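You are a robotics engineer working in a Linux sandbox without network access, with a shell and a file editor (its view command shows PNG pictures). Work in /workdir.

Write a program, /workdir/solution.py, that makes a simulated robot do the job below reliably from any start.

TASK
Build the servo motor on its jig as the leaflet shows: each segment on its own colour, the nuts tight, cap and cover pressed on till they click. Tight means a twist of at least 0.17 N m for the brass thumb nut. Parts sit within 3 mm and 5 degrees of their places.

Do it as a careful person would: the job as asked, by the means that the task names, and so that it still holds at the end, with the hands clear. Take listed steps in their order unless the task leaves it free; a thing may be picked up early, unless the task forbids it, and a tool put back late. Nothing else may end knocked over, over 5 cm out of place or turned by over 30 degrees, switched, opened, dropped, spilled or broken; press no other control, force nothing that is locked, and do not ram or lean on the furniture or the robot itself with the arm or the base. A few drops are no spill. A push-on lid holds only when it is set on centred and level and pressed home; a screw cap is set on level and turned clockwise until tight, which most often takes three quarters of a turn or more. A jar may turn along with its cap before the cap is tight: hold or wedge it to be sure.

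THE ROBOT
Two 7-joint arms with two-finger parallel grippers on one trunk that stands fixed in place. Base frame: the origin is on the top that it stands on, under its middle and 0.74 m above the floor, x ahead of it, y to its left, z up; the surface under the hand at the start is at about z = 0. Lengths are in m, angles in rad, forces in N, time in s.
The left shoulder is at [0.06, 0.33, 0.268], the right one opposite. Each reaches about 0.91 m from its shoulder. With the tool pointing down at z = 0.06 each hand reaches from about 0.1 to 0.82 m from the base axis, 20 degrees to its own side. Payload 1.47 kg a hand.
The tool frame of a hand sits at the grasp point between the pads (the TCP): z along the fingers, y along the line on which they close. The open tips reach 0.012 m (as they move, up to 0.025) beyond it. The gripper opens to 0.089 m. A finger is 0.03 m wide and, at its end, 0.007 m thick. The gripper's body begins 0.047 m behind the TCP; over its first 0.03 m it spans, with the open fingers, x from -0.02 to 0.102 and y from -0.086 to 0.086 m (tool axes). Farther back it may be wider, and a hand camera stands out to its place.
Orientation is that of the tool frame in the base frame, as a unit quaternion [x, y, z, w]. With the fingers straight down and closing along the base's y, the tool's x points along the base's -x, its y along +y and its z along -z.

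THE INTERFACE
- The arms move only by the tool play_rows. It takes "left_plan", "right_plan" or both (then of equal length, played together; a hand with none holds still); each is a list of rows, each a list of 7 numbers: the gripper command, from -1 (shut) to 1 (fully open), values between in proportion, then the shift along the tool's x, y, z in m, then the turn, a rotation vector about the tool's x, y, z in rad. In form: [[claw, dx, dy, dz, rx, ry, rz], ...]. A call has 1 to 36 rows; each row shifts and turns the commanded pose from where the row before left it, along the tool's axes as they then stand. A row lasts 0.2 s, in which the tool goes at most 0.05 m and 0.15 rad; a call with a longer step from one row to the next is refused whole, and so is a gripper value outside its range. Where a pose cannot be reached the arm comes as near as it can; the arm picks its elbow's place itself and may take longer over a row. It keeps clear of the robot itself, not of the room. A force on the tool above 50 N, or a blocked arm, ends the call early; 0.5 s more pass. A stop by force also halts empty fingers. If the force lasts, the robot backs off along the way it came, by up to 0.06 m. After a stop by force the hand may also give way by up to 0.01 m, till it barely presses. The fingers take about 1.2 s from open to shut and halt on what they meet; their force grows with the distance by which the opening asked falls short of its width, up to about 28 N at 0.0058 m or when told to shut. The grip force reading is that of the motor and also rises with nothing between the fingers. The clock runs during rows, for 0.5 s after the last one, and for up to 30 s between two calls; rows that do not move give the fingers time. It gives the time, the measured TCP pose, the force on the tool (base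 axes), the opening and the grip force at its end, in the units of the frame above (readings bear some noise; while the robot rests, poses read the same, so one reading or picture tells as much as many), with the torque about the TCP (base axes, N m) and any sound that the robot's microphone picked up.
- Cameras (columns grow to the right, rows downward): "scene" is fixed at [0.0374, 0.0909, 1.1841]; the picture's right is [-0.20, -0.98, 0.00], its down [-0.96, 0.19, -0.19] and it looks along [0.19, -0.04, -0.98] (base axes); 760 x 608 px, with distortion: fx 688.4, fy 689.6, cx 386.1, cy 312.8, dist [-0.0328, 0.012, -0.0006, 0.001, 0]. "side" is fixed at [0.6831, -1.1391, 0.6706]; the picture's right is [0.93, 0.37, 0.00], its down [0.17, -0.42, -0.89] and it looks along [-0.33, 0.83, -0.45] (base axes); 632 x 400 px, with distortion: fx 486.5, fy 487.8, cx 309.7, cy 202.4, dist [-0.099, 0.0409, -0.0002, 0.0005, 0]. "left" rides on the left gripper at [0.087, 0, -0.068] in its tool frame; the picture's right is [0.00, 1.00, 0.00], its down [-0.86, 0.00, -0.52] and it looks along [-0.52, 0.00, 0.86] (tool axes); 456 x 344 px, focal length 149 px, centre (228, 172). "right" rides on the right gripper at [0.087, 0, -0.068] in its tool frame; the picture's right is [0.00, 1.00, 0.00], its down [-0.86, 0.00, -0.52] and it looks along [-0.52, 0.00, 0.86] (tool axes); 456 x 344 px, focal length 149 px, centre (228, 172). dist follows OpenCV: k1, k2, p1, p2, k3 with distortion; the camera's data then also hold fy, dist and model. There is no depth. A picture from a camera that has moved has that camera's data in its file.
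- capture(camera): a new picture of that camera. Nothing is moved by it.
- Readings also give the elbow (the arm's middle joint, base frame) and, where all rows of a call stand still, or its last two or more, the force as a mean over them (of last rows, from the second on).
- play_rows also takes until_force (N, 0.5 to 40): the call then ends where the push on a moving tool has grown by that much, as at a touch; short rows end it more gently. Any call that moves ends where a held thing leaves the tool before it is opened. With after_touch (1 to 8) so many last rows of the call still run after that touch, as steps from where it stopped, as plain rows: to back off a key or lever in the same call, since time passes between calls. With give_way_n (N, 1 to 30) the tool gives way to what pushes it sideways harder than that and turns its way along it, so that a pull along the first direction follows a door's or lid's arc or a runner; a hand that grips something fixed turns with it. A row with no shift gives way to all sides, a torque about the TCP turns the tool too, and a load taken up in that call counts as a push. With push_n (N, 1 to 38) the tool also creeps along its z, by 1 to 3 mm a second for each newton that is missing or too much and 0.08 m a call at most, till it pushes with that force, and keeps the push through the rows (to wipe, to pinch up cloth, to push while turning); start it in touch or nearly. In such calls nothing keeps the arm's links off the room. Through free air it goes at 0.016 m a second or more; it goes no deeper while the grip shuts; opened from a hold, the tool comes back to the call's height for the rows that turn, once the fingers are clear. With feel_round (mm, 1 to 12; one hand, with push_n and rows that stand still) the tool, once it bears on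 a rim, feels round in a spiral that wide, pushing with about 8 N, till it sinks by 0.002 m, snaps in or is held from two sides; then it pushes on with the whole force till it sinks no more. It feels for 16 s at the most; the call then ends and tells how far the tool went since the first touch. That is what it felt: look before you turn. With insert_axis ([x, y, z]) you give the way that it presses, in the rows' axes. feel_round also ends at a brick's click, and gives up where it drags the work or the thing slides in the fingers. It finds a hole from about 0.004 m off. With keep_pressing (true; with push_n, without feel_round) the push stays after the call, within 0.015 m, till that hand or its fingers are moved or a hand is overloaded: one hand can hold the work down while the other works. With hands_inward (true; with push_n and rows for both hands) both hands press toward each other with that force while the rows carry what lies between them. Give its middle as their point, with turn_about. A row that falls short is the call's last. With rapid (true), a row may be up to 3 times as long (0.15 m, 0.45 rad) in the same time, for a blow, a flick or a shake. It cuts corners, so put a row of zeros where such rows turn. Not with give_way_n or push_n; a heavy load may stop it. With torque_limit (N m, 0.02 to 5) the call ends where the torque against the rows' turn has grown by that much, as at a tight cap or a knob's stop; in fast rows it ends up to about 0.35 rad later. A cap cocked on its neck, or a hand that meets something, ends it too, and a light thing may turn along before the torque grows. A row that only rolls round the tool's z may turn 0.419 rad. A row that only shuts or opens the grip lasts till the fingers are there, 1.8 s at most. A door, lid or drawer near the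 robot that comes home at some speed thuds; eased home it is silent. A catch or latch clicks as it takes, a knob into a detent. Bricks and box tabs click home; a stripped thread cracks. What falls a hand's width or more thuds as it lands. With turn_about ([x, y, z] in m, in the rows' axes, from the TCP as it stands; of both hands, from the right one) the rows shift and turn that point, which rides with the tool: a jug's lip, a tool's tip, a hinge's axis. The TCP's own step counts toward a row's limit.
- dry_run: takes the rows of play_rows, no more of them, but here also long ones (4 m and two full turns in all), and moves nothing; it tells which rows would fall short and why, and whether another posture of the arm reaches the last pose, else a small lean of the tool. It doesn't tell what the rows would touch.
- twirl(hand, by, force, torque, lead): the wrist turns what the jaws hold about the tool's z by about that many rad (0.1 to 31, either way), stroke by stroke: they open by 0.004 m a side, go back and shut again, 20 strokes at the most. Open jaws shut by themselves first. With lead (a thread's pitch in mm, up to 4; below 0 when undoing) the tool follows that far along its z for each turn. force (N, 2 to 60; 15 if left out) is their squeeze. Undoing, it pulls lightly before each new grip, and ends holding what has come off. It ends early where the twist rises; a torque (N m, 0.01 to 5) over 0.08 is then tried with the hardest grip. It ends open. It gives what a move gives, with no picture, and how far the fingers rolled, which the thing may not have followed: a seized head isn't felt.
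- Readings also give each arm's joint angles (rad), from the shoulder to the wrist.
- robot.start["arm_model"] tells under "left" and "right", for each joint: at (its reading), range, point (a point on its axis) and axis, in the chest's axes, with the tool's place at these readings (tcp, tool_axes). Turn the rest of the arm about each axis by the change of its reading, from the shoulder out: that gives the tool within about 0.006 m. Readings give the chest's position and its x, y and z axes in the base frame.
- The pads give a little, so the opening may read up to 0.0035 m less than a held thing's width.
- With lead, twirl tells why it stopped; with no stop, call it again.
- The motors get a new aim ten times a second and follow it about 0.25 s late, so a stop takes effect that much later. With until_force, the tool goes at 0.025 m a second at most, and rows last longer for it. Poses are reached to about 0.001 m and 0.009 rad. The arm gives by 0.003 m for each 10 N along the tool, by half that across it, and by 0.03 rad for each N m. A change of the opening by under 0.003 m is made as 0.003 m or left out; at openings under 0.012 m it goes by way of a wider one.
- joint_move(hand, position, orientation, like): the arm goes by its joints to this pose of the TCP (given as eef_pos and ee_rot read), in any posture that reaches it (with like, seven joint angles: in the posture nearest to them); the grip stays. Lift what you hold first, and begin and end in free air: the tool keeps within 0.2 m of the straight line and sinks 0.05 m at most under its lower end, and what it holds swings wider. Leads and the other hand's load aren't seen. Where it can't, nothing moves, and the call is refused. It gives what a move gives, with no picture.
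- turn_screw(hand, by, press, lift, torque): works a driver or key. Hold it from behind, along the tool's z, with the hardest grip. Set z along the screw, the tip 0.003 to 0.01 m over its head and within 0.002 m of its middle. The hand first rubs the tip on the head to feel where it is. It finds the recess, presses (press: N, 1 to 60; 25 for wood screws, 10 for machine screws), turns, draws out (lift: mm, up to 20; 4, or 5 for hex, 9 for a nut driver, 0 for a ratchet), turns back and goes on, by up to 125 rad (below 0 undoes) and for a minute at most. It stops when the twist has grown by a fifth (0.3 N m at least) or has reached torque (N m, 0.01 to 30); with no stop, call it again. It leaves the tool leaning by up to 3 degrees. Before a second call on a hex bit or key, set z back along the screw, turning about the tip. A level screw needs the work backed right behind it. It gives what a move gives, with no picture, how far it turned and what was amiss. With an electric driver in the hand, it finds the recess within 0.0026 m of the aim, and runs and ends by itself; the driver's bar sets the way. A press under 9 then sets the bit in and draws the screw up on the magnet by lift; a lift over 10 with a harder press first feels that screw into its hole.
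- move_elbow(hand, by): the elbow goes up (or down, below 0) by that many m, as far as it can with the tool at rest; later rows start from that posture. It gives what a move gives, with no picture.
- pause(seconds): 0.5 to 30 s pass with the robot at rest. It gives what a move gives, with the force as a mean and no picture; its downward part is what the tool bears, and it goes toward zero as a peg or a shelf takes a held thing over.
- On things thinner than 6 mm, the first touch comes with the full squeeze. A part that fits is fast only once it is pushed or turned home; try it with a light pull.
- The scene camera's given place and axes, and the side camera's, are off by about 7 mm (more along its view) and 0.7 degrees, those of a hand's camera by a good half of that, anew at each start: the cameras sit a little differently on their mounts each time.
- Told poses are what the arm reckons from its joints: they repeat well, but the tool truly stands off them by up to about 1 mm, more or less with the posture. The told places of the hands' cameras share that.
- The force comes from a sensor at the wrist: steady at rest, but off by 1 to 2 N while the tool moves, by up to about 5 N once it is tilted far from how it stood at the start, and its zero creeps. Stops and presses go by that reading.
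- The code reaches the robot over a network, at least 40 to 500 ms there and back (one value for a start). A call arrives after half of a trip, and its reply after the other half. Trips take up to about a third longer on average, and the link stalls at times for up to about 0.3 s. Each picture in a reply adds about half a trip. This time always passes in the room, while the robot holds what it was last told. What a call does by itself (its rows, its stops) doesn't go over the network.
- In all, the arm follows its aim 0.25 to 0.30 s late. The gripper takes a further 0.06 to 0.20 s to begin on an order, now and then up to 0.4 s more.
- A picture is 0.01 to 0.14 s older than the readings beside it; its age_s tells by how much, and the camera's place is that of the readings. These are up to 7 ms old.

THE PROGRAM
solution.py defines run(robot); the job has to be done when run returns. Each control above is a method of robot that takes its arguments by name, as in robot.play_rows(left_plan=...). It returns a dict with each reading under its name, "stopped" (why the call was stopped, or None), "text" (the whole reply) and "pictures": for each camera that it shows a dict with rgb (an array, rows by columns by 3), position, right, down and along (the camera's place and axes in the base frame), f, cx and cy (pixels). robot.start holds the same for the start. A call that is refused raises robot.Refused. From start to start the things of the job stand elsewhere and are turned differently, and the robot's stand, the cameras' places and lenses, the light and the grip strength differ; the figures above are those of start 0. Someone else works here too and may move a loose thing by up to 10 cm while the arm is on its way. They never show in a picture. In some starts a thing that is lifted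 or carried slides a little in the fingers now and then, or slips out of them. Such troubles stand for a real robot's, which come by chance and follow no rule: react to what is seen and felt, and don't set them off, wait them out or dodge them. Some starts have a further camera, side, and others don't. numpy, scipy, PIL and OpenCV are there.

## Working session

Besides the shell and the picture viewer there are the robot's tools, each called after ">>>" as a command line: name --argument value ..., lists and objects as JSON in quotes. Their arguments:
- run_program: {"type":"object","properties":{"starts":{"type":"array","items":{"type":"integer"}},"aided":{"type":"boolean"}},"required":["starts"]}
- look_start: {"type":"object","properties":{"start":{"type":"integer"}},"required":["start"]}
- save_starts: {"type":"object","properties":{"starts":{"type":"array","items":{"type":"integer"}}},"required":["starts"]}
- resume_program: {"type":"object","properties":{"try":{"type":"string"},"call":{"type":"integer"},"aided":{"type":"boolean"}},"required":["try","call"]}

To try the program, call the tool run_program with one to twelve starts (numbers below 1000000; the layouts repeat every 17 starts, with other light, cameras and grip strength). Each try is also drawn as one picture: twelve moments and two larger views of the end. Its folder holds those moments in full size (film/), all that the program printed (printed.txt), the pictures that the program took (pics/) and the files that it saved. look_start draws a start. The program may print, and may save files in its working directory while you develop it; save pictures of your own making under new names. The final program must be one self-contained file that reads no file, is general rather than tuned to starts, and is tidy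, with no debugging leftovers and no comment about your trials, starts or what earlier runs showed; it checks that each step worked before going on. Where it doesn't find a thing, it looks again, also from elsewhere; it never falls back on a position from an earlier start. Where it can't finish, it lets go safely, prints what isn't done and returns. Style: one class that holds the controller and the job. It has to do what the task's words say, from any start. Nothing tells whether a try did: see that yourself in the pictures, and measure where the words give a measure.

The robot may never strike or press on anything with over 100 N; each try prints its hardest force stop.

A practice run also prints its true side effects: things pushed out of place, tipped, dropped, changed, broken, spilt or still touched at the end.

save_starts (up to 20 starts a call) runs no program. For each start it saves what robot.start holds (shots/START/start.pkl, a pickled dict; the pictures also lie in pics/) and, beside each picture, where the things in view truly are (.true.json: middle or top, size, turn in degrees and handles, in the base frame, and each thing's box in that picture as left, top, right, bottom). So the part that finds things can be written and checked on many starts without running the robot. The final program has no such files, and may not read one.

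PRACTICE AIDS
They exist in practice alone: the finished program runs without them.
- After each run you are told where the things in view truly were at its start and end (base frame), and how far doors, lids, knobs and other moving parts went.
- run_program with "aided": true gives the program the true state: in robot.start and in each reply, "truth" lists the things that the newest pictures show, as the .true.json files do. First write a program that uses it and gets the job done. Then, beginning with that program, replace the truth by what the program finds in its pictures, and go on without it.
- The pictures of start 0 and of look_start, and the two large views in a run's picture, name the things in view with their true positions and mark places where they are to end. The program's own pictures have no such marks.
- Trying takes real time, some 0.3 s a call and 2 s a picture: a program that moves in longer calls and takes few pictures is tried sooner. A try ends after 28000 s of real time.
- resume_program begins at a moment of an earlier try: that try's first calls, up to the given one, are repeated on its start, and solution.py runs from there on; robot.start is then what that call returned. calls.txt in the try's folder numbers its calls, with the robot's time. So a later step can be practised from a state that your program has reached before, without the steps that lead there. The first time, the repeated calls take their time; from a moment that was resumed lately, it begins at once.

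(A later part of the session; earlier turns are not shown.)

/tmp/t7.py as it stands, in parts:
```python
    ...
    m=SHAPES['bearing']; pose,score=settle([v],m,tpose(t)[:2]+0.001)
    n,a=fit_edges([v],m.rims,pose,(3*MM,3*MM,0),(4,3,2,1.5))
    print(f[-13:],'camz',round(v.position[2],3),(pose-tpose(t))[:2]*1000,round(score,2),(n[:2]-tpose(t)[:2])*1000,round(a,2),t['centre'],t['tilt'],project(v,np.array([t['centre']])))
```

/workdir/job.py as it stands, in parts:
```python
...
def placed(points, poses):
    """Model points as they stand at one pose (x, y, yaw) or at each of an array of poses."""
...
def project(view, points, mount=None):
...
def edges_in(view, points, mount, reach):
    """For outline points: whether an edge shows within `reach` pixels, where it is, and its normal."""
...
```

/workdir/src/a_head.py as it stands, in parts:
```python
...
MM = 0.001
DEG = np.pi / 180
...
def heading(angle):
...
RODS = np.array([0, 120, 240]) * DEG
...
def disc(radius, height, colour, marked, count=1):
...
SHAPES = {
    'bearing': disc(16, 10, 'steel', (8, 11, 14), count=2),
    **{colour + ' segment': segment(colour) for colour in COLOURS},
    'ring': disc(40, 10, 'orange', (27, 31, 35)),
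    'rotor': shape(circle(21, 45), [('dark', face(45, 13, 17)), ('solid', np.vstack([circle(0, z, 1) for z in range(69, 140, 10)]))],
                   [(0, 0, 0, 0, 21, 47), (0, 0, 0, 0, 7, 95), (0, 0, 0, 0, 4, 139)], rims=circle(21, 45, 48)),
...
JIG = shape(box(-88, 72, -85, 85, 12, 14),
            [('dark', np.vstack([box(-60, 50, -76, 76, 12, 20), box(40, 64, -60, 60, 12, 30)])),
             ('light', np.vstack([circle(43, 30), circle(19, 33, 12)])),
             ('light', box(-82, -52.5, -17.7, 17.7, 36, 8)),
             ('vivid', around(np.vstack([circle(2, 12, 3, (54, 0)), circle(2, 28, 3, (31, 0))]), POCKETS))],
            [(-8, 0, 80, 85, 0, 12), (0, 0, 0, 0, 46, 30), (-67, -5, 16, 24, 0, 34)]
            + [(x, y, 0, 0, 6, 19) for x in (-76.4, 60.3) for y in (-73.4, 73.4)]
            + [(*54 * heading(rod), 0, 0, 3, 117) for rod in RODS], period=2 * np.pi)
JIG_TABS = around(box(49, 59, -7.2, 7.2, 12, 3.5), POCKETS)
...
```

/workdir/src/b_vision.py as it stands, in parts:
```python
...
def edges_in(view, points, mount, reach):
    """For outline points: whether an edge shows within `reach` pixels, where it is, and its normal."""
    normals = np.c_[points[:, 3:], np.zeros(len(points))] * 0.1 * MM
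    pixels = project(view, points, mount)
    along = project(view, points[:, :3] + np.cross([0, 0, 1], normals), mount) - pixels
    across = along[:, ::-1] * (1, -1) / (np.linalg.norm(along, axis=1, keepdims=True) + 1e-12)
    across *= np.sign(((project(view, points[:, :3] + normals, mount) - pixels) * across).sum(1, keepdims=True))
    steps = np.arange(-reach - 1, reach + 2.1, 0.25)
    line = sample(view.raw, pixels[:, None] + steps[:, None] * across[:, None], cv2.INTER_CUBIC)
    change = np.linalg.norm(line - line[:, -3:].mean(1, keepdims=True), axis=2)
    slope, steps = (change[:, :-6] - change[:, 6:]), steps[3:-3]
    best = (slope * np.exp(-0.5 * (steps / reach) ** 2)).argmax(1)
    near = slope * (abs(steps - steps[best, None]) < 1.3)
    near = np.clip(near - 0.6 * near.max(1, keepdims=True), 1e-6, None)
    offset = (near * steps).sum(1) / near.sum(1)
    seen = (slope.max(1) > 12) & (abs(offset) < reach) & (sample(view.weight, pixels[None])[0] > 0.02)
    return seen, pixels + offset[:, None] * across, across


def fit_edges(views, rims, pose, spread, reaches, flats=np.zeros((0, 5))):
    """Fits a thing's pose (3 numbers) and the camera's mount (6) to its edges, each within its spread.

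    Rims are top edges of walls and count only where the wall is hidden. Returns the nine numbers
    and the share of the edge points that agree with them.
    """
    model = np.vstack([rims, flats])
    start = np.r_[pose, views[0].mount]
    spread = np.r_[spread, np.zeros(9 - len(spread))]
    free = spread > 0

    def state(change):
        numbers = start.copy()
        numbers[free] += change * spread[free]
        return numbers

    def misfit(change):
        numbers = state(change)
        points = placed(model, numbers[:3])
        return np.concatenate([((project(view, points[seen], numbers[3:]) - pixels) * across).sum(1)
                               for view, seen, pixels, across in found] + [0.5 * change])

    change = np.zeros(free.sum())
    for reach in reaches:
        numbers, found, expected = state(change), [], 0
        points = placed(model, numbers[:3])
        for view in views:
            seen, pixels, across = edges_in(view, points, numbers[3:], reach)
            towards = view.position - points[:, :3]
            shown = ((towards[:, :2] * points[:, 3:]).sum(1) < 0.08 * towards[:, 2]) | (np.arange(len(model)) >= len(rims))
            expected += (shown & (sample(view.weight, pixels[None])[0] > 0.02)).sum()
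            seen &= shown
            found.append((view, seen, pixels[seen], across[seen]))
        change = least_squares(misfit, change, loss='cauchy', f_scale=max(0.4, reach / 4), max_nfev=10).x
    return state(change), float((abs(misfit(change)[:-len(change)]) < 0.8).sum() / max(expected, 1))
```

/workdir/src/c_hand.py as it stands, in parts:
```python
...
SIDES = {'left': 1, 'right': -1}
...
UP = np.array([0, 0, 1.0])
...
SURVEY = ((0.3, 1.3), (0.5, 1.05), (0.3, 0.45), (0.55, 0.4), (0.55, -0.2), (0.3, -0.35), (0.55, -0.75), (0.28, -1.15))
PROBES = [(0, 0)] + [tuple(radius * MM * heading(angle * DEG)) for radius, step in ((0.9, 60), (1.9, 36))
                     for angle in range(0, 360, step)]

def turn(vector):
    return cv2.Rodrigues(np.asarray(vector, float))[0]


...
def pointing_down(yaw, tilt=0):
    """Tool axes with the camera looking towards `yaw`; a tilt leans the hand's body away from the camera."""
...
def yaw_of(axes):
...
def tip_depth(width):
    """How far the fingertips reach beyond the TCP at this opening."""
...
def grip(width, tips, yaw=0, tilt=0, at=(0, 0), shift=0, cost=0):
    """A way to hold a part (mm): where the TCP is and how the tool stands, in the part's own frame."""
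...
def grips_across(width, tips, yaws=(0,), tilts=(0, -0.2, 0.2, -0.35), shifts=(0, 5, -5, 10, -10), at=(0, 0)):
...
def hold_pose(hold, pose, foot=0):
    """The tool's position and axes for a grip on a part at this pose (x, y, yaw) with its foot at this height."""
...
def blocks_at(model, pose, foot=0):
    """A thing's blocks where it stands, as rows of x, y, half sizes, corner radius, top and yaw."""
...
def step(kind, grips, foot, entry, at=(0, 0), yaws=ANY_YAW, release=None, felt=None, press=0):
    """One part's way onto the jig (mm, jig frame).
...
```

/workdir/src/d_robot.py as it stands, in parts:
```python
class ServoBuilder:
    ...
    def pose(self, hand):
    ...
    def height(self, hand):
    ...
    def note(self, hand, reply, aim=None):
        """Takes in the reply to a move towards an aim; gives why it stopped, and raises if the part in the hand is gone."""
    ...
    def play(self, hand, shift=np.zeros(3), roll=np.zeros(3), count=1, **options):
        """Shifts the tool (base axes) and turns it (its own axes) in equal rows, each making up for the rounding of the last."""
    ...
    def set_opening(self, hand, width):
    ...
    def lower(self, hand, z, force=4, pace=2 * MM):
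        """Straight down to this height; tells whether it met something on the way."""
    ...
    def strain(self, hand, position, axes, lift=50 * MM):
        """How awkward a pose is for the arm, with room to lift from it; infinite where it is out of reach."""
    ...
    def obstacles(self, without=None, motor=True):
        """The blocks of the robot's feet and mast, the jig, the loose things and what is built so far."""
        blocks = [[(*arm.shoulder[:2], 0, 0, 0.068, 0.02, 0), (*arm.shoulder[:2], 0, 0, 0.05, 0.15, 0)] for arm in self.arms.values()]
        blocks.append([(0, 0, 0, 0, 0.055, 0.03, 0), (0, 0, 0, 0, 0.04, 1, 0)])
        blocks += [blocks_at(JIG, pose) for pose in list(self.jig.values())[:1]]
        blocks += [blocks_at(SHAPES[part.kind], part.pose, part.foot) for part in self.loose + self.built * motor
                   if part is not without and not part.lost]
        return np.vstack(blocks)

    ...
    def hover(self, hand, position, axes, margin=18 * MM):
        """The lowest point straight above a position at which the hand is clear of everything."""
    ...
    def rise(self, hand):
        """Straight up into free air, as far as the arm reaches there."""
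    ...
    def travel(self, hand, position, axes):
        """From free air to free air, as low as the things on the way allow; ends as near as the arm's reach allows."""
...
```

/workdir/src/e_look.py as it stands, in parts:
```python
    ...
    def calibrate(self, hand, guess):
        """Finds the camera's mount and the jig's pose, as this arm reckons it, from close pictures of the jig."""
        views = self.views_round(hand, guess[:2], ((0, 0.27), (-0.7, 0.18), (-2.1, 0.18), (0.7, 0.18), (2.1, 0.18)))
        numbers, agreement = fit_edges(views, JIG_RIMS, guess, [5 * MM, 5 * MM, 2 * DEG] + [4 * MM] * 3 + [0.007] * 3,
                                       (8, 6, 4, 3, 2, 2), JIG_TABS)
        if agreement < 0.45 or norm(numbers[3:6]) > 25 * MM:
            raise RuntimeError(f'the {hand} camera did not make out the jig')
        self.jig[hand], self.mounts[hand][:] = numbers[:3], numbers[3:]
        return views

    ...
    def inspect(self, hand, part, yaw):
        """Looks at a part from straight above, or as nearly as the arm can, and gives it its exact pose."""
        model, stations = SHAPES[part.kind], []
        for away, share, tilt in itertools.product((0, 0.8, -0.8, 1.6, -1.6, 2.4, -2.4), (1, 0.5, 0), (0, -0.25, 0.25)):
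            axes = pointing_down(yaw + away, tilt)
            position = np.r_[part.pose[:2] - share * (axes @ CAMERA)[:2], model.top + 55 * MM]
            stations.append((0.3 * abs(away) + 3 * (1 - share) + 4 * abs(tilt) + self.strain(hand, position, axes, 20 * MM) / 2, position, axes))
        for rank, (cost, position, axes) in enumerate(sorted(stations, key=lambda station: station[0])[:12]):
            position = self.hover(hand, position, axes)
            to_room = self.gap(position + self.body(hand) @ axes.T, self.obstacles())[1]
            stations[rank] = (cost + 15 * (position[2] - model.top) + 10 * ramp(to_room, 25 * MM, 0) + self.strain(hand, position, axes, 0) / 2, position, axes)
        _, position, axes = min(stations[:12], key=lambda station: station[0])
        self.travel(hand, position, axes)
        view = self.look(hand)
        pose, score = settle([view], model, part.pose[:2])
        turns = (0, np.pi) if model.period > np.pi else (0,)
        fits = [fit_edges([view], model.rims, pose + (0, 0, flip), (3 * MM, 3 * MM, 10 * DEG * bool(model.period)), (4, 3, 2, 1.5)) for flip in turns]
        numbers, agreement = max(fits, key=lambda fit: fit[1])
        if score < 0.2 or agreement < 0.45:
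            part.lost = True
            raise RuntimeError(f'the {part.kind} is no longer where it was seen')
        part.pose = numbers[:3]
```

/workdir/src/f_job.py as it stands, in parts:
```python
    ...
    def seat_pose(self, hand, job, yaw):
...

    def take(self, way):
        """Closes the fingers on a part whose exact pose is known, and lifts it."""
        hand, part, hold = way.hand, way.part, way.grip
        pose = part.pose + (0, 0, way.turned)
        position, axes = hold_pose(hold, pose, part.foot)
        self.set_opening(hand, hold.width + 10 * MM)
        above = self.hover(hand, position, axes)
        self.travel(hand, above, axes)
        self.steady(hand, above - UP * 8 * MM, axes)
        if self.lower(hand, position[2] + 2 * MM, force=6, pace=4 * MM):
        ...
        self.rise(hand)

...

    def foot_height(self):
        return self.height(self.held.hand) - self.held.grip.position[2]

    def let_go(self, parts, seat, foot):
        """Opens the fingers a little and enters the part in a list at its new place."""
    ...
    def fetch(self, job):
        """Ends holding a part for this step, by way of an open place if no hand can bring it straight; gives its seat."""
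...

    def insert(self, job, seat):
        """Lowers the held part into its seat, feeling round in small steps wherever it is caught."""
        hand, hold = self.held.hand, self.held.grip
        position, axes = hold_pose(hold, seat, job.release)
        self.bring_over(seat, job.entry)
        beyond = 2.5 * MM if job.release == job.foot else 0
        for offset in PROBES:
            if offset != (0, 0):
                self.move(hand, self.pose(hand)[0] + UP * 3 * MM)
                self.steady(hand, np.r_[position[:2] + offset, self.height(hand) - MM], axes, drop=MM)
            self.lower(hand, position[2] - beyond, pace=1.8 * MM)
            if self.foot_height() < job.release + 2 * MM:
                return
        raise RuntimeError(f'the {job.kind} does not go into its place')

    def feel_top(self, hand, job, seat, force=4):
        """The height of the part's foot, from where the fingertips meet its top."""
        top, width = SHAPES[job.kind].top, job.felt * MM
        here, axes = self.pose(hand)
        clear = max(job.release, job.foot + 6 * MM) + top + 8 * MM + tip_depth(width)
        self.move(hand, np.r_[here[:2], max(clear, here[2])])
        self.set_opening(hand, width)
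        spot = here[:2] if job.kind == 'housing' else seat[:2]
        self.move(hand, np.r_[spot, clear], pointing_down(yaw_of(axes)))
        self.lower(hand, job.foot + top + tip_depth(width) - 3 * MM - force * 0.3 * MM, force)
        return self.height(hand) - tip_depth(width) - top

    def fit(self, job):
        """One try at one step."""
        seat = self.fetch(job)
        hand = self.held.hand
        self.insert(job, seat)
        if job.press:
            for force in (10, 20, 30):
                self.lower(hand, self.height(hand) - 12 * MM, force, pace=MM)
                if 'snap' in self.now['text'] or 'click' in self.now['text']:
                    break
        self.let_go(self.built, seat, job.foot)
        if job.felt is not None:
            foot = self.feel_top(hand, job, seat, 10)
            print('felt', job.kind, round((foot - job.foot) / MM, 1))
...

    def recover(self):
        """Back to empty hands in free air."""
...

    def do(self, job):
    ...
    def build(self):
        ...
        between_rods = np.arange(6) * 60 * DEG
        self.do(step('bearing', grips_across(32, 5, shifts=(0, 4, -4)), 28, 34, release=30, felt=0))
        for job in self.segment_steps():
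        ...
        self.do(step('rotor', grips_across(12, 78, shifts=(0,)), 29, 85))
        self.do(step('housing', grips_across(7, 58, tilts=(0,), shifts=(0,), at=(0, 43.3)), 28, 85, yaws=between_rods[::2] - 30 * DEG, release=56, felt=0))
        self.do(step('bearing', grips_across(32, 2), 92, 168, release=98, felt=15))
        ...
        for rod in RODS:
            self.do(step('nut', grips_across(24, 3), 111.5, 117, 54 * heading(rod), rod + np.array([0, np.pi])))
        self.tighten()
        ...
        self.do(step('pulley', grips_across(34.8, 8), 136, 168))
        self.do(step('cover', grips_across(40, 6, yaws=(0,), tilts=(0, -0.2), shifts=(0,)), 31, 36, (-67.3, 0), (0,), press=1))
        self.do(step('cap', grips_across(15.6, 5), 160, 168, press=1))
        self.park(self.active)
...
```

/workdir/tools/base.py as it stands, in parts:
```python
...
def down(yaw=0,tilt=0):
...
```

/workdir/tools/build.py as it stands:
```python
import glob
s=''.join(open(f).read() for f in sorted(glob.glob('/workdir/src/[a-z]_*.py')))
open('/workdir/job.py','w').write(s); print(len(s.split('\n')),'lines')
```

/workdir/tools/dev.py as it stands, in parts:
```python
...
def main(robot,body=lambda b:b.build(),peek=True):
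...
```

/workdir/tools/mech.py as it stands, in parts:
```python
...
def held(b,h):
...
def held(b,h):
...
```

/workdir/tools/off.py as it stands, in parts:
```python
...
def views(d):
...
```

```bash
cd /workdir && python3 - <<'E'
p='src/f_job.py'; s=open(p).read()
old=s[s.index("    def take(self, way):"):s.index("    def foot_height(self):")]
new='''    def come_down(self, hand, position, axes, spare=0):
        """To a pose by way of the free air above it; tells whether it met something on the way down."""
        self.travel(hand, self.hover(hand, position + UP * spare, axes), axes)
        return self.lower(hand, position[2], force=6, pace=4 * MM)

    def take(self, way):
        """Closes the fingers on a part whose exact pose is known, and lifts it."""
        hand, part, hold = way.hand, way.part, way.grip
        position, axes = hold_pose(hold, part.pose + (0, 0, way.turned), part.foot)
        self.set_opening(hand, hold.width + 10 * MM)
        if self.come_down(hand, position, axes):
            part.lost = True
            raise RuntimeError(f'the fingers met something on their way down to the {part.kind}')
        width = self.set_opening(hand, hold.width - 2 * MM if part.kind == 'seal' else 0)
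        if abs(width - hold.width + MM) > 3.5 * MM:
            self.set_opening(hand, hold.width + 10 * MM)
            part.lost = True
            raise RuntimeError(f'the fingers did not close on the {part.kind}')
        miss = (self.pose(hand)[0] - position) @ axes * (1, 0, 1)
        self.loose = [other for other in self.loose if other is not part]
        self.held = Record(hand=hand, part=part, grip=Record(width=hold.width, axes=hold.axes, position=hold.position + hold.axes @ miss))
        self.rise(hand)

    def bring_over(self, seat, entry):
        """Carries the held part to just above the height at which it may first touch."""
        self.come_down(self.held.hand, *hold_pose(self.held.grip, seat, entry + 4 * MM), spare=6 * MM)

'''
s=s.replace(old,new)
old=s[s.index("    def insert(self, job, seat):"):s.index("    def recover(self):")]
new='''    def insert(self, job, seat):
        """Lowers the held part into its seat, feeling round for the way in wherever it is caught."""
        hand, hold = self.held.hand, self.held.grip
        position, axes = hold_pose(hold, seat, job.release)
        self.bring_over(seat, job.entry)
        beyond = 2.5 * MM if job.release == job.foot else 0
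        for _ in range(4):
            self.lower(hand, position[2] - beyond, pace=1.8 * MM)
            if self.foot_height() < job.release + 2 * MM:
                return
            print('caught', job.kind, round(self.foot_height() / MM, 1))
            self.play(hand, count=3, push_n=6, feel_round=3)
        raise RuntimeError(f'the {job.kind} does not go into its place')

    def press(self, hand, forces):
        """Pushes down harder and harder; tells whether something clicked home."""
        for force in forces:
            self.lower(hand, self.height(hand) - 4 * MM - force * 0.35 * MM, force, pace=MM)
            if 'snap' in self.now['text'] or 'click' in self.now['text']:
                return True
        return False

    def feel_top(self, hand, job, seat):
        """Sets the fingertips on the part; gives the height of its foot."""
        top, width = SHAPES[job.kind].top, job.felt * MM
        spot, yaw = seat[:2], yaw_of(self.aims[hand][1])
        if job.kind == 'housing':
            spot = self.aims[hand][0][:2]
            yaw = np.arctan2(*(seat[:2] - spot)[::-1])
        self.rise(hand)
        self.set_opening(hand, width)
        touch = job.foot + top + tip_depth(width)
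        if not self.come_down(hand, np.r_[spot, touch + 4 * MM], pointing_down(yaw), spare=job.release - job.foot + 6 * MM):
            self.lower(hand, touch - 4 * MM)
        return self.height(hand) - tip_depth(width) - top

    def fit(self, job):
        """One try at one step."""
        seat = self.fetch(job)
        hand = self.held.hand
        self.insert(job, seat)
        if job.kind == 'nut':
            held, self.held = self.held, None
            self.spin(hand, 28, 0.07)
            held.part.pose, held.part.foot = seat, job.foot - 4.5 * MM
            self.built.append(held.part)
            return self.rise(hand)
        clicked = job.press and self.press(hand, (10, 20))
        self.let_go(self.built, seat, job.foot)
        if job.felt is not None and not clicked:
            foot = self.feel_top(hand, job, seat)
            print('felt', job.kind, round((foot - job.foot) / MM, 1))
            if job.press or foot > job.foot + 1.5 * MM:
                clicked = self.press(hand, (15, 28, 40) if job.press else (15,))
                print('pressed', clicked, round((self.height(hand) - tip_depth(job.felt * MM) - SHAPES[job.kind].top - job.foot) / MM, 1))
        self.rise(hand)

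    def spin(self, hand, angle, torque):
        """Turns the nut between the fingers clockwise by so much, or until it takes this twist; tells whether it did."""
        while angle > 0.5:
            stopped = self.note(hand, self.robot.twirl(hand=hand, by=angle, torque=torque, lead=1.0))
            self.opening[hand] = self.width(hand)
            angle -= abs(self.now['fingers rolled'])
            if 'twist' in stopped or 'too hard' in stopped:
                return True
            if 'nothing' in stopped or self.now['fingers rolled'] == 0:
                raise RuntimeError('the fingers found no nut to turn')
        return False

    def tighten(self):
        hold = grip(24, 5.5)
        for angle, torque in ((25, 0.07), (12, 0.22), (6, 0.22)):
            for rod, nut in zip(RODS, [part for part in self.built if part.kind == 'nut']):
                job = self.nut_step(rod)
                poses = [(hand, *hold_pose(hold, self.seat_pose(hand, job, yaw), nut.foot)) for hand in SIDES for yaw in job.yaws]
                hand, position, axes = min(poses, key=lambda pose: self.strain(*pose) + (pose[0] != self.active))
                self.set_opening(hand, 34 * MM)
                self.come_down(hand, position, axes)
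                self.spin(hand, angle, torque)
                nut.foot = 0.105
                self.rise(hand)

    def nut_step(self, rod):
        return step('nut', grips_across(24, 5, shifts=(0, 4, -4)), 111.5, 117, 54 * heading(rod), rod + np.array([0, 20, -20, 180, 200, 160]) * DEG)

'''
s=s.replace(old,new)
s=s.replace("self.do(step('nut', grips_across(24, 3), 111.5, 117, 54 * heading(rod), rod + np.array([0, np.pi])))","self.do(self.nut_step(rod))")
s=s.replace("28, 34, release=30, felt=0))","28, 34, yaws=(RODS[:, None] + np.array([165, 180, 195]) * DEG).ravel(), release=30, felt=0))")
s=s.replace("grips_across(7, 58, tilts=(0,), shifts=(0,), at=(0, 43.3)), 28, 85, yaws=between_rods[::2] - 30 * DEG","grips_across(7, 58, (0, np.pi), (0,), (0,), (0, 43.3)), 28, 85, yaws=(RODS[:, None] + np.array([-50, -30, -10]) * DEG).ravel()")
s=s.replace("31, 36, (-67.3, 0), (0,), press=1))","31, 36, (-67.3, 0), (0,), felt=0, press=1))").replace("160, 168, press=1))","160, 168, felt=0, press=1))")
open(p,'w').write(s)

p='src/d_robot.py'; s=open(p).read()
s=s.replace("blocks += [blocks_at(JIG, pose) for pose in list(self.jig.values())[:1]]","blocks += [blocks_at(JIG, pose) for pose in list(self.jig.values())[:motor]]")
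open(p,'w').write(s)
p='src/a_head.py'; s=open(p).read()
s=s.replace("(*54 * heading(rod), 0, 0, 3, 117)","(*54 * heading(rod), 0, 0, 4, 117)")
open(p,'w').write(s)
p='src/c_hand.py'; s=open(p).read()
s=s[:s.index("PROBES = ")]+s[s.index("\n\ndef turn(vector)"):]
open(p,'w').write(s)
p='src/b_vision.py'; s=open(p).read()
old=s[s.index("    slope, steps = (change[:, :-6]"):s.index("    near = np.clip(near - 0.6")]
new='''    slope, steps = (change[:, :-6] - change[:, 6:]), steps[3:-3]
    outermost = slope / (1 + (change[:, 6:] / 25) ** 2)
    best = (outermost * np.exp(-0.5 * (steps / reach) ** 2)).argmax(1)
    near = slope * (abs(steps - steps[best, None] + 0.25) < 1.3)
'''
s=s.replace(old,new)
open(p,'w').write(s)
p='src/e_look.py'; s=open(p).read()
s=s.replace("if score < 0.2 or agreement < 0.45:","if score < 0.2 or agreement < 0.25:")
open(p,'w').write(s)
E
python3 tools/build.py; python3 /tmp/t7.py
cat > solution.py <<'E'
import sys; sys.path.insert(0,'/workdir/tools'); import dev
def run(robot): dev.main(robot)
E
cp solution.py tools/wrapper.py
```

```text
1119 lines
0073_look.png camz 0.133 [0. 0.] 0.78 [0.2 0.4] 0.65 [0.415, 0.511, 0.005] 0 [[231.9  74.7]]
0212_look.png camz 0.142 [0.  0.5] 0.86 [0.3 1.5] 0.44 [0.372, -0.144, 0.005] 0 [[230.7  75.4]]
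0219_look.png far
0222_look.png far
0224_look.png far
0231_look.png camz 0.142 [0.5 0.5] 0.88 [0.2 1.6] 0.5 [0.372, -0.144, 0.005] 0 [[232.   74.2]]
0370_look.png camz 0.142 [-0.5  0.5] 0.89 [-0.5  1.3] 0.46 [0.373, -0.146, 0.005] 0 [[229.9  71.5]]
```

```bash
cd /workdir && cat >> /tmp/t7.py <<'E'
    pts=placed(m.rims,np.r_[pose[:2],0]); seen,px,ac=edges_in(v,pts,v.mount,3)
    print((((px-project(v,pts))*ac).sum(1))[::2])
E
python3 /tmp/t7.py
```

```text
0073_look.png camz 0.133 [0. 0.] 0.78 [0.2 0.4] 0.65 [0.415, 0.511, 0.005] 0 [[231.9  74.7]]
[ 0.2  0.6  0.4  0.4  0.2  0.5 -1.4 -1.3 -1.3 -1.3 -1.3 -1.3 -1.3 -1.2 -1.3 -1.3 -1.5  0.7 -1.3 -0.6 -0.6 -0.4 -0.5 -0.3]
0212_look.png camz 0.142 [0.  0.5] 0.86 [0.3 1.5] 0.44 [0.372, -0.144, 0.005] 0 [[230.7  75.4]]
[-0.9 -0.8 -0.9 -0.6 -0.3 -0.3 -0.7 -0.6 -0.7 -0.6 -0.6 -0.8 -1.2 -1.3 -1.4 -1.5 -2.  -1.9 -2.3 -2.  -1.4 -1.3 -1.4 -1. ]
0219_look.png far
0222_look.png far
0224_look.png far
0231_look.png camz 0.142 [0.5 0.5] 0.88 [0.2 1.6] 0.5 [0.372, -0.144, 0.005] 0 [[232.   74.2]]
[-1.8 -1.6 -1.4 -1.4 -0.8 -0.6 -0.7 -0.4 -0.5 -0.2 -0.1 -0.2 -0.4 -0.4 -0.6 -0.9 -1.2 -2.  -1.9 -0.3 -2.2 -1.9 -1.8 -1.6]
0370_look.png camz 0.142 [-0.5  0.5] 0.89 [-0.5  1.3] 0.46 [0.373, -0.146, 0.005] 0 [[229.9  71.5]]
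[-0.9 -1.  -1.2 -1.  -1.  -1.2 -1.3 -1.1 -0.9 -0.9 -0.8 -0.7 -1.  -0.7 -0.9 -1.1 -1.2 -1.6 -1.6 -0.5 -1.  -1.  -1.3 -1. ]
```

```bash
cd /workdir && python3 - <<'E'
p='src/b_vision.py'; s=open(p).read()
s=s.replace('''    start = np.r_[pose, views[0].mount]
    spread = np.r_[spread, np.zeros(9 - len(spread))]''','''    start = np.r_[pose, views[0].mount, 0]
    spread = np.r_[spread, np.zeros(9 - len(spread)), swell]''')
s=s.replace("def fit_edges(views, rims, pose, spread, reaches, flats=np.zeros((0, 5))):","def fit_edges(views, rims, pose, spread, reaches, flats=np.zeros((0, 5)), swell=0):")
s=s.replace("((project(view, points[seen], numbers[3:]) - pixels) * across).sum(1)\n","((project(view, points[seen], numbers[3:9]) - pixels) * across).sum(1) + numbers[9]\n")
s=s.replace("edges_in(view, points, numbers[3:], reach)","edges_in(view, points, numbers[3:9], reach)")
s=s.replace('''    Rims are top edges of walls and count only where the wall is hidden. Returns the nine numbers
    and the share of the edge points that agree with them.''','''    Rims are top edges of walls and count only where the wall is hidden; all edges may lie out or in by about
    `swell` pixels. Returns the nine numbers, that offset, and the share of the edge points that agree with them.''')
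open(p,'w').write(s)
p='src/e_look.py'; s=open(p).read()
s=s.replace("numbers[:3], numbers[3:]","numbers[:3], numbers[3:9]").replace("(4, 3, 2, 1.5)) for flip","(4, 3, 2, 1.5), swell=0.5) for flip")
open(p,'w').write(s)
p='src/a_head.py'; s=open(p).read()
s=s.replace("'bearing': disc(16, 10,","'bearing': disc(15.5, 10,")
open(p,'w').write(s)
E
python3 tools/build.py; sed -i 's/(4,3,2,1.5))/(4,3,2,1.5),swell=0.5)/; /pts=placed/d; /px-project/d; s/round(a,2),/round(a,2),n[9].round(1),/' /tmp/t7.py; python3 /tmp/t7.py
```

```text
1119 lines
0073_look.png camz 0.133 [0.5 0. ] 0.76 [0.5 0.1] 0.88 0.0 [0.415, 0.511, 0.005] 0 [[231.9  74.7]]
0212_look.png camz 0.142 [0. 1.] 0.81 [0.1 0.8] 1.0 -0.2 [0.372, -0.144, 0.005] 0 [[230.7  75.4]]
0219_look.png far
0222_look.png far
0224_look.png far
0231_look.png camz 0.142 [0.  1.5] 0.84 [0.  0.8] 0.98 -0.3 [0.372, -0.144, 0.005] 0 [[232.   74.2]]
0370_look.png camz 0.142 [0.  0.5] 0.85 [-0.6  0.5] 1.0 -0.3 [0.373, -0.146, 0.005] 0 [[229.9  71.5]]
```

>>> run_program --starts '[1]' --aided true

```text
start 1: the program ran to its end; ended at 1715 s after 706 calls; force stops 0; side effects: sm seal is still touched; picture: runs/034_start1/film.png
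truly, at the start (base frame, m): motor bearing middle [0.415, 0.511, 0.005], turned 90.0 degrees; motor bearing middle [0.149, 0.433, 0.005], turned 52.0 degrees; yellow stator segment middle [0.256, 0.605, 0.026], turned -27.0 degrees; green stator segment middle [0.319, 0.46, 0.026], turned -93.0 degrees; red stator segment middle [0.386, 0.264, 0.026], turned -166.0 degrees; yellow stator segment middle [0.258, 0.251, 0.026], turned 132.0 degrees; green stator segment middle [0.341, 0.56, 0.026], turned 105.0 degrees; red stator segment middle [0.308, 0.315, 0.026], turned -146.0 degrees; orange bus ring middle [0.583, 0.515, 0.005], turned -129.0 degrees; blue stator housing middle [0.121, -0.12, 0.034], turned -114.0 degrees; servo rotor middle [0.274, -0.052, 0.07], turned -87.0 degrees; front shield middle [0.571, -0.186, 0.014], turned -148.0 degrees; brown lip seal middle [0.247, -0.371, 0.005], turned 78.0 degrees; black shaft spacer middle [0.241, 0.089, 0.005], turned 29.0 degrees; toothed pulley middle [0.365, -0.288, 0.011], turned -151.0 degrees; brass thumb nut middle [0.433, 0.058, 0.007], turned 83.0 degrees
truly, at the end (base frame, m): motor bearing middle [0.34, 0.15, 0.033], turned 45.0 degrees; motor bearing middle [0.34, 0.15, 0.097], turned -18.0 degrees; yellow stator segment middle [0.34, 0.119, 0.054], turned -91.0 degrees; green stator segment middle [0.313, 0.165, 0.054], turned 150.0 degrees; red stator segment middle [0.367, 0.165, 0.054], turned 30.0 degrees; yellow stator segment middle [0.339, 0.181, 0.054], turned 88.0 degrees; green stator segment middle [0.367, 0.134, 0.054], turned -29.0 degrees; red stator segment middle [0.313, 0.134, 0.054], turned -149.0 degrees; orange bus ring middle [0.34, 0.151, 0.08], turned 142.0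 degrees; blue stator housing middle [0.34, 0.15, 0.062], turned -68.0 degrees; servo rotor middle [0.34, 0.15, 0.099], turned -56.0 degrees; front shield middle [0.349, 0.149, 0.105], turned -90.0 degrees; brown lip seal middle [0.175, -0.075, 0.317], turned 167.0 degrees; black shaft spacer middle [0.241, 0.089, 0.005], turned 29.0 degrees; toothed pulley middle [0.365, -0.288, 0.011], turned -151.0 degrees; brass thumb nut middle [0.313, 0.103, 0.112], turned 132.0 degrees
caught bearing 32.7 | felt bearing -0.1 | caught green segment 32.9 | caught red segment 33.5 | caught green segment 33.4 | caught red segment 32.6 | felt housing 0.0 | felt bearing 0.1 | caught shield 100.3 | [over nut [  6.3 100.  120.8] tilt 0] | [done nut [ 39.8 -91.9] dz -112 tilt 0] | [lifted nut [  9.3 205.2 -83.5] tilt 0] | nut: the right hand did not get where it should: out of reach | [put down nut] | [over nut [158.3 216.1   7.1] tilt 0] | [lifted nut [208.7 167.5  23.6] tilt 0] | [over nut [-59.6  72.2  13.8] tilt 0] | [done nut [ 81.6 -47.1] dz -5 tilt 0] | caught seal 119.3 | seal: the seal slipped out of the fingers | seal: the seal is not to be seen | seal: the seal is not to be seen | seal: the seal is not to be seen | EXC 114, 168, release=117, felt=15))
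    ~~~~~~~^^^^^^^^^^^^^^^^^^^^^^^^^^^^^^^^^^^^^^^^^^^^^^^^^^^^^^^^^^^^^^^^^^^
  File "/workdir/job.py", line 1078, in do
    raise RuntimeError(f'the {job.kind} could not be fitted')
RuntimeError: the seal could not be fitted

built 15 calls 706 sim 1714.9 real 1606
```

```bash
cd /workdir
grep "##" runs/034_start1/log.txt | cut -c1-150
```

```text
## jig {'right': array([339.2, 150.2,  -0.3]), 'left': array([340.3, 150.7,  -0.2])} {'left': array([-1.2,  1.6,  3.1,  4. ,  3.6,  2.3]), 'right': ar
## ==== STEP bearing call 70
## inspect bearing left shift [ 0.5 -0.1] err [-0.  -0.1]  0
## take bearing left cost 0.0 gripcost 0.0 seat [340.3 150.7 164.8]
## lifted bearing inhand err [-0.2  0.2 -0.7] tilt 0
## over bearing inhand err [-0.3 -0.  -0.2] tilt 0
## caught bearing 32.7
## felt bearing -0.1
## done bearing [-0.3 -0.7] dz 0 tilt 0
## ==== STEP green segment call 99
## inspect green segment left shift [-1.6  2.8] err [ 0.9 -0.2] -0.6 0
## take green segment left cost 0.2 gripcost 0.0 seat [368.  134.6 329.8]
## lifted green segment inhand err [-0.2 -0.5 -0.3] tilt 0
## over green segment inhand err [-1.2 -0.4 -0.1] tilt 0
## caught green segment 32.9
## done green segment [0.  0.4] dz 0 tilt 0
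## ==== STEP red segment call 123
## inspect red segment left shift [-2.2 -4.1] err [-0.2 -0.6] -0.1 0
## take red segment left cost 0.3 gripcost 0.0 seat [368.1 166.6  29.8]
## lifted red segment inhand err [0.2 0.3 0.1] tilt 0
## over red segment inhand err [ 0.7 -0.6  0.2] tilt 0
## caught red segment 33.5
## done red segment [-1.1 -0.6] dz 0 tilt 0
## ==== STEP yellow segment call 145
## inspect yellow segment right shift [ 0.5 -1.6] err [-1.5  0.9] 0.2 0
## take yellow segment right cost 0.2 gripcost 0.0 seat [339.4 182.2  89.7]
## lifted yellow segment inhand err [ 0.4  0.4 -0. ] tilt 1
## over yellow segment inhand err [0.5 0.4 0.5] tilt 1
## done yellow segment [ 1.6 -0.2] dz 0 tilt 0
## ==== STEP green segment call 171
## inspect green segment left shift [-0.3 -2. ] err [ 0.2 -0.5] 0.2 0
## take green segment left cost 0.2 gripcost 0.0 seat [312.7 166.8 149.8]
## lifted green segment inhand err [-0.8  0.  -0.2] tilt 1
## over green segment inhand err [-0.4 -0.2 -0.6] tilt 1
## caught green segment 33.4
## done green segment [ 0.3 -0.8] dz 0 tilt 0
## ==== STEP red segment call 196
## inspect red segment left shift [-0.9 -4.1] err [0.1 0.4] -0.6 0
## take red segment left cost 0.1 gripcost 0.0 seat [312.5 134.8 209.8]
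## lifted red segment inhand err [ 0.1  0.1 -0.4] tilt 0
## over red segment inhand err [ 0.1  0.5 -0.2] tilt 0
## caught red segment 32.6
## done red segment [ 0.5 -1.8] dz 0 tilt 0
## ==== STEP yellow segment call 218
## inspect yellow segment left shift [0.6 0.2] err [1.1 0.2] -0.6 0
## take yellow segment left cost 0.3 gripcost 0.3 seat [340.2 118.7 269.8]
## lifted yellow segment inhand err [-0.4 -0.5 -0.2] tilt 0
## over yellow segment inhand err [-0.5 -0.3 -0.4] tilt 0
## done yellow segment [-0.2  0.3] dz 0 tilt 0
## ==== STEP ring call 239
## inspect ring left shift [-0.3 -0.8] err [-0.3 -0.3]  0
## take ring left cost 0.1 gripcost 0.0 seat [340.3 150.7 119.8]
## lifted ring inhand err [-0.2 -0.4  0.5] tilt 0
## over ring inhand err [-0.3  0.2  0. ] tilt 0
## done ring [-0.3 -0.7] dz 0 tilt 0
## ==== STEP rotor call 261
## inspect rotor left shift [0.8 0.3] err [0.8 0.3]  0
## take rotor left cost 0.0 gripcost 0.0 seat [340.3 150.7 149.8]
## lifted rotor inhand err [0.5 0.6 0. ] tilt 0
## over rotor inhand err [1.  0.2 0.2] tilt 0
## done rotor [-0.3 -0.7] dz 0 tilt 0
## ==== STEP housing call 282
## inspect housing left shift [1.2 0.8] err [-0.3  0.9]  0
## take housing left cost 0.0 gripcost 0.0 seat [340.3 150.7 -30.2]
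## lifted housing inhand err [ 1.2 -1.   0.8] tilt 0
## over housing inhand err [ 0.6 -0.8  0.8] tilt 1
## felt housing 0.0
## done housing [-0.3 -0.7] dz 0 tilt 0
## ==== STEP bearing call 309
## inspect bearing left shift [ 0.  -0.2] err [-1.  -0.2]  0
## take bearing left cost 2.1 gripcost 1.8 seat [340.3 150.7 149.8]
## lifted bearing inhand err [ 0.7 -0.3  0.4] tilt 0
## over bearing inhand err [-0.   0.1 -0.3] tilt 0
## felt bearing 0.1
## done bearing [-0.3 -0.7] dz 0 tilt 0
## ==== STEP shield call 338
## inspect shield right shift [1.2 0.4] err [ 0.3 -0.2] 120.6 0
## take shield right cost 0.0 gripcost 0.0 seat [339.2 150.2 239.7]
## lifted shield inhand err [-0.2  0.8  0.3] tilt 0
## over shield inhand err [-0.6  0.7  0.2] tilt 0
## caught shield 100.3
## done shield [ 1.1 -1.2] dz 0 tilt 0
## ==== STEP nut call 365
## inspect nut right shift [2.3 1.6] err [ 0.3 -0.4]  0
## take nut right cost 0.1 gripcost 0.0 seat [393.2 149.9 199.7]
## lifted nut inhand err [-0.6  0.5  0.2] tilt 0
## over nut inhand err [  6.3 100.  120.8] tilt 0
## done nut [ 39.8 -91.9] dz -112 tilt 0
## ==== STEP nut call 388
## inspect nut right shift [ 3.3 -1.9] err [-201.2   44.6]  0
## take nut right cost 0.1 gripcost 0.0 seat [312.4 197.1 279.7]
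## lifted nut inhand err [  9.3 205.2 -83.5] tilt 0
## nut: the right hand did not get where it should: out of reach
## over nut inhand err [158.3 216.1   7.1] tilt 0
## ==== STEP nut call 409
## inspect nut right shift [0.4 0.3] err [-249.6  -96.7]  0
## take nut right cost 0.1 gripcost 0.0 seat [312.4 197.1 279.7]
## lifted nut inhand err [208.7 167.5  23.6] tilt 0
## over nut inhand err [-59.6  72.2  13.8] tilt 0
## done nut [ 81.6 -47.1] dz -5 tilt 0
## ==== STEP nut call 431
## inspect nut left shift [0.6 2. ] err [1.1 1. ]  0
## take nut left cost 1.3 gripcost 0.6 seat [313.1 104.  439.8]
## lifted nut inhand err [ 0.4  0.2 -0.5] tilt 0
## over nut inhand err [ 0.8 -0.4  0.2] tilt 0
## done nut [-0.1 -1. ] dz -5 tilt 0
## ==== STEP seal call 527
## inspect seal right shift [-0.8 -1.8] err [-0.3 -0.3]  0
## take seal right cost 1.0 gripcost 1.0 seat [339.2 150.2 239.7]
## lifted seal inhand err [0.5 0.2 0.2] tilt 0
## over seal inhand err [-0.   0.7  0.2] tilt 0
## caught seal 119.3
## seal: the seal slipped out of the fingers
## ==== STEP seal call 551
## seal: the seal is not to be seen
## ==== STEP seal call 602
## seal: the seal is not to be seen
## ==== STEP seal call 654
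## seal: the seal is not to be seen
```

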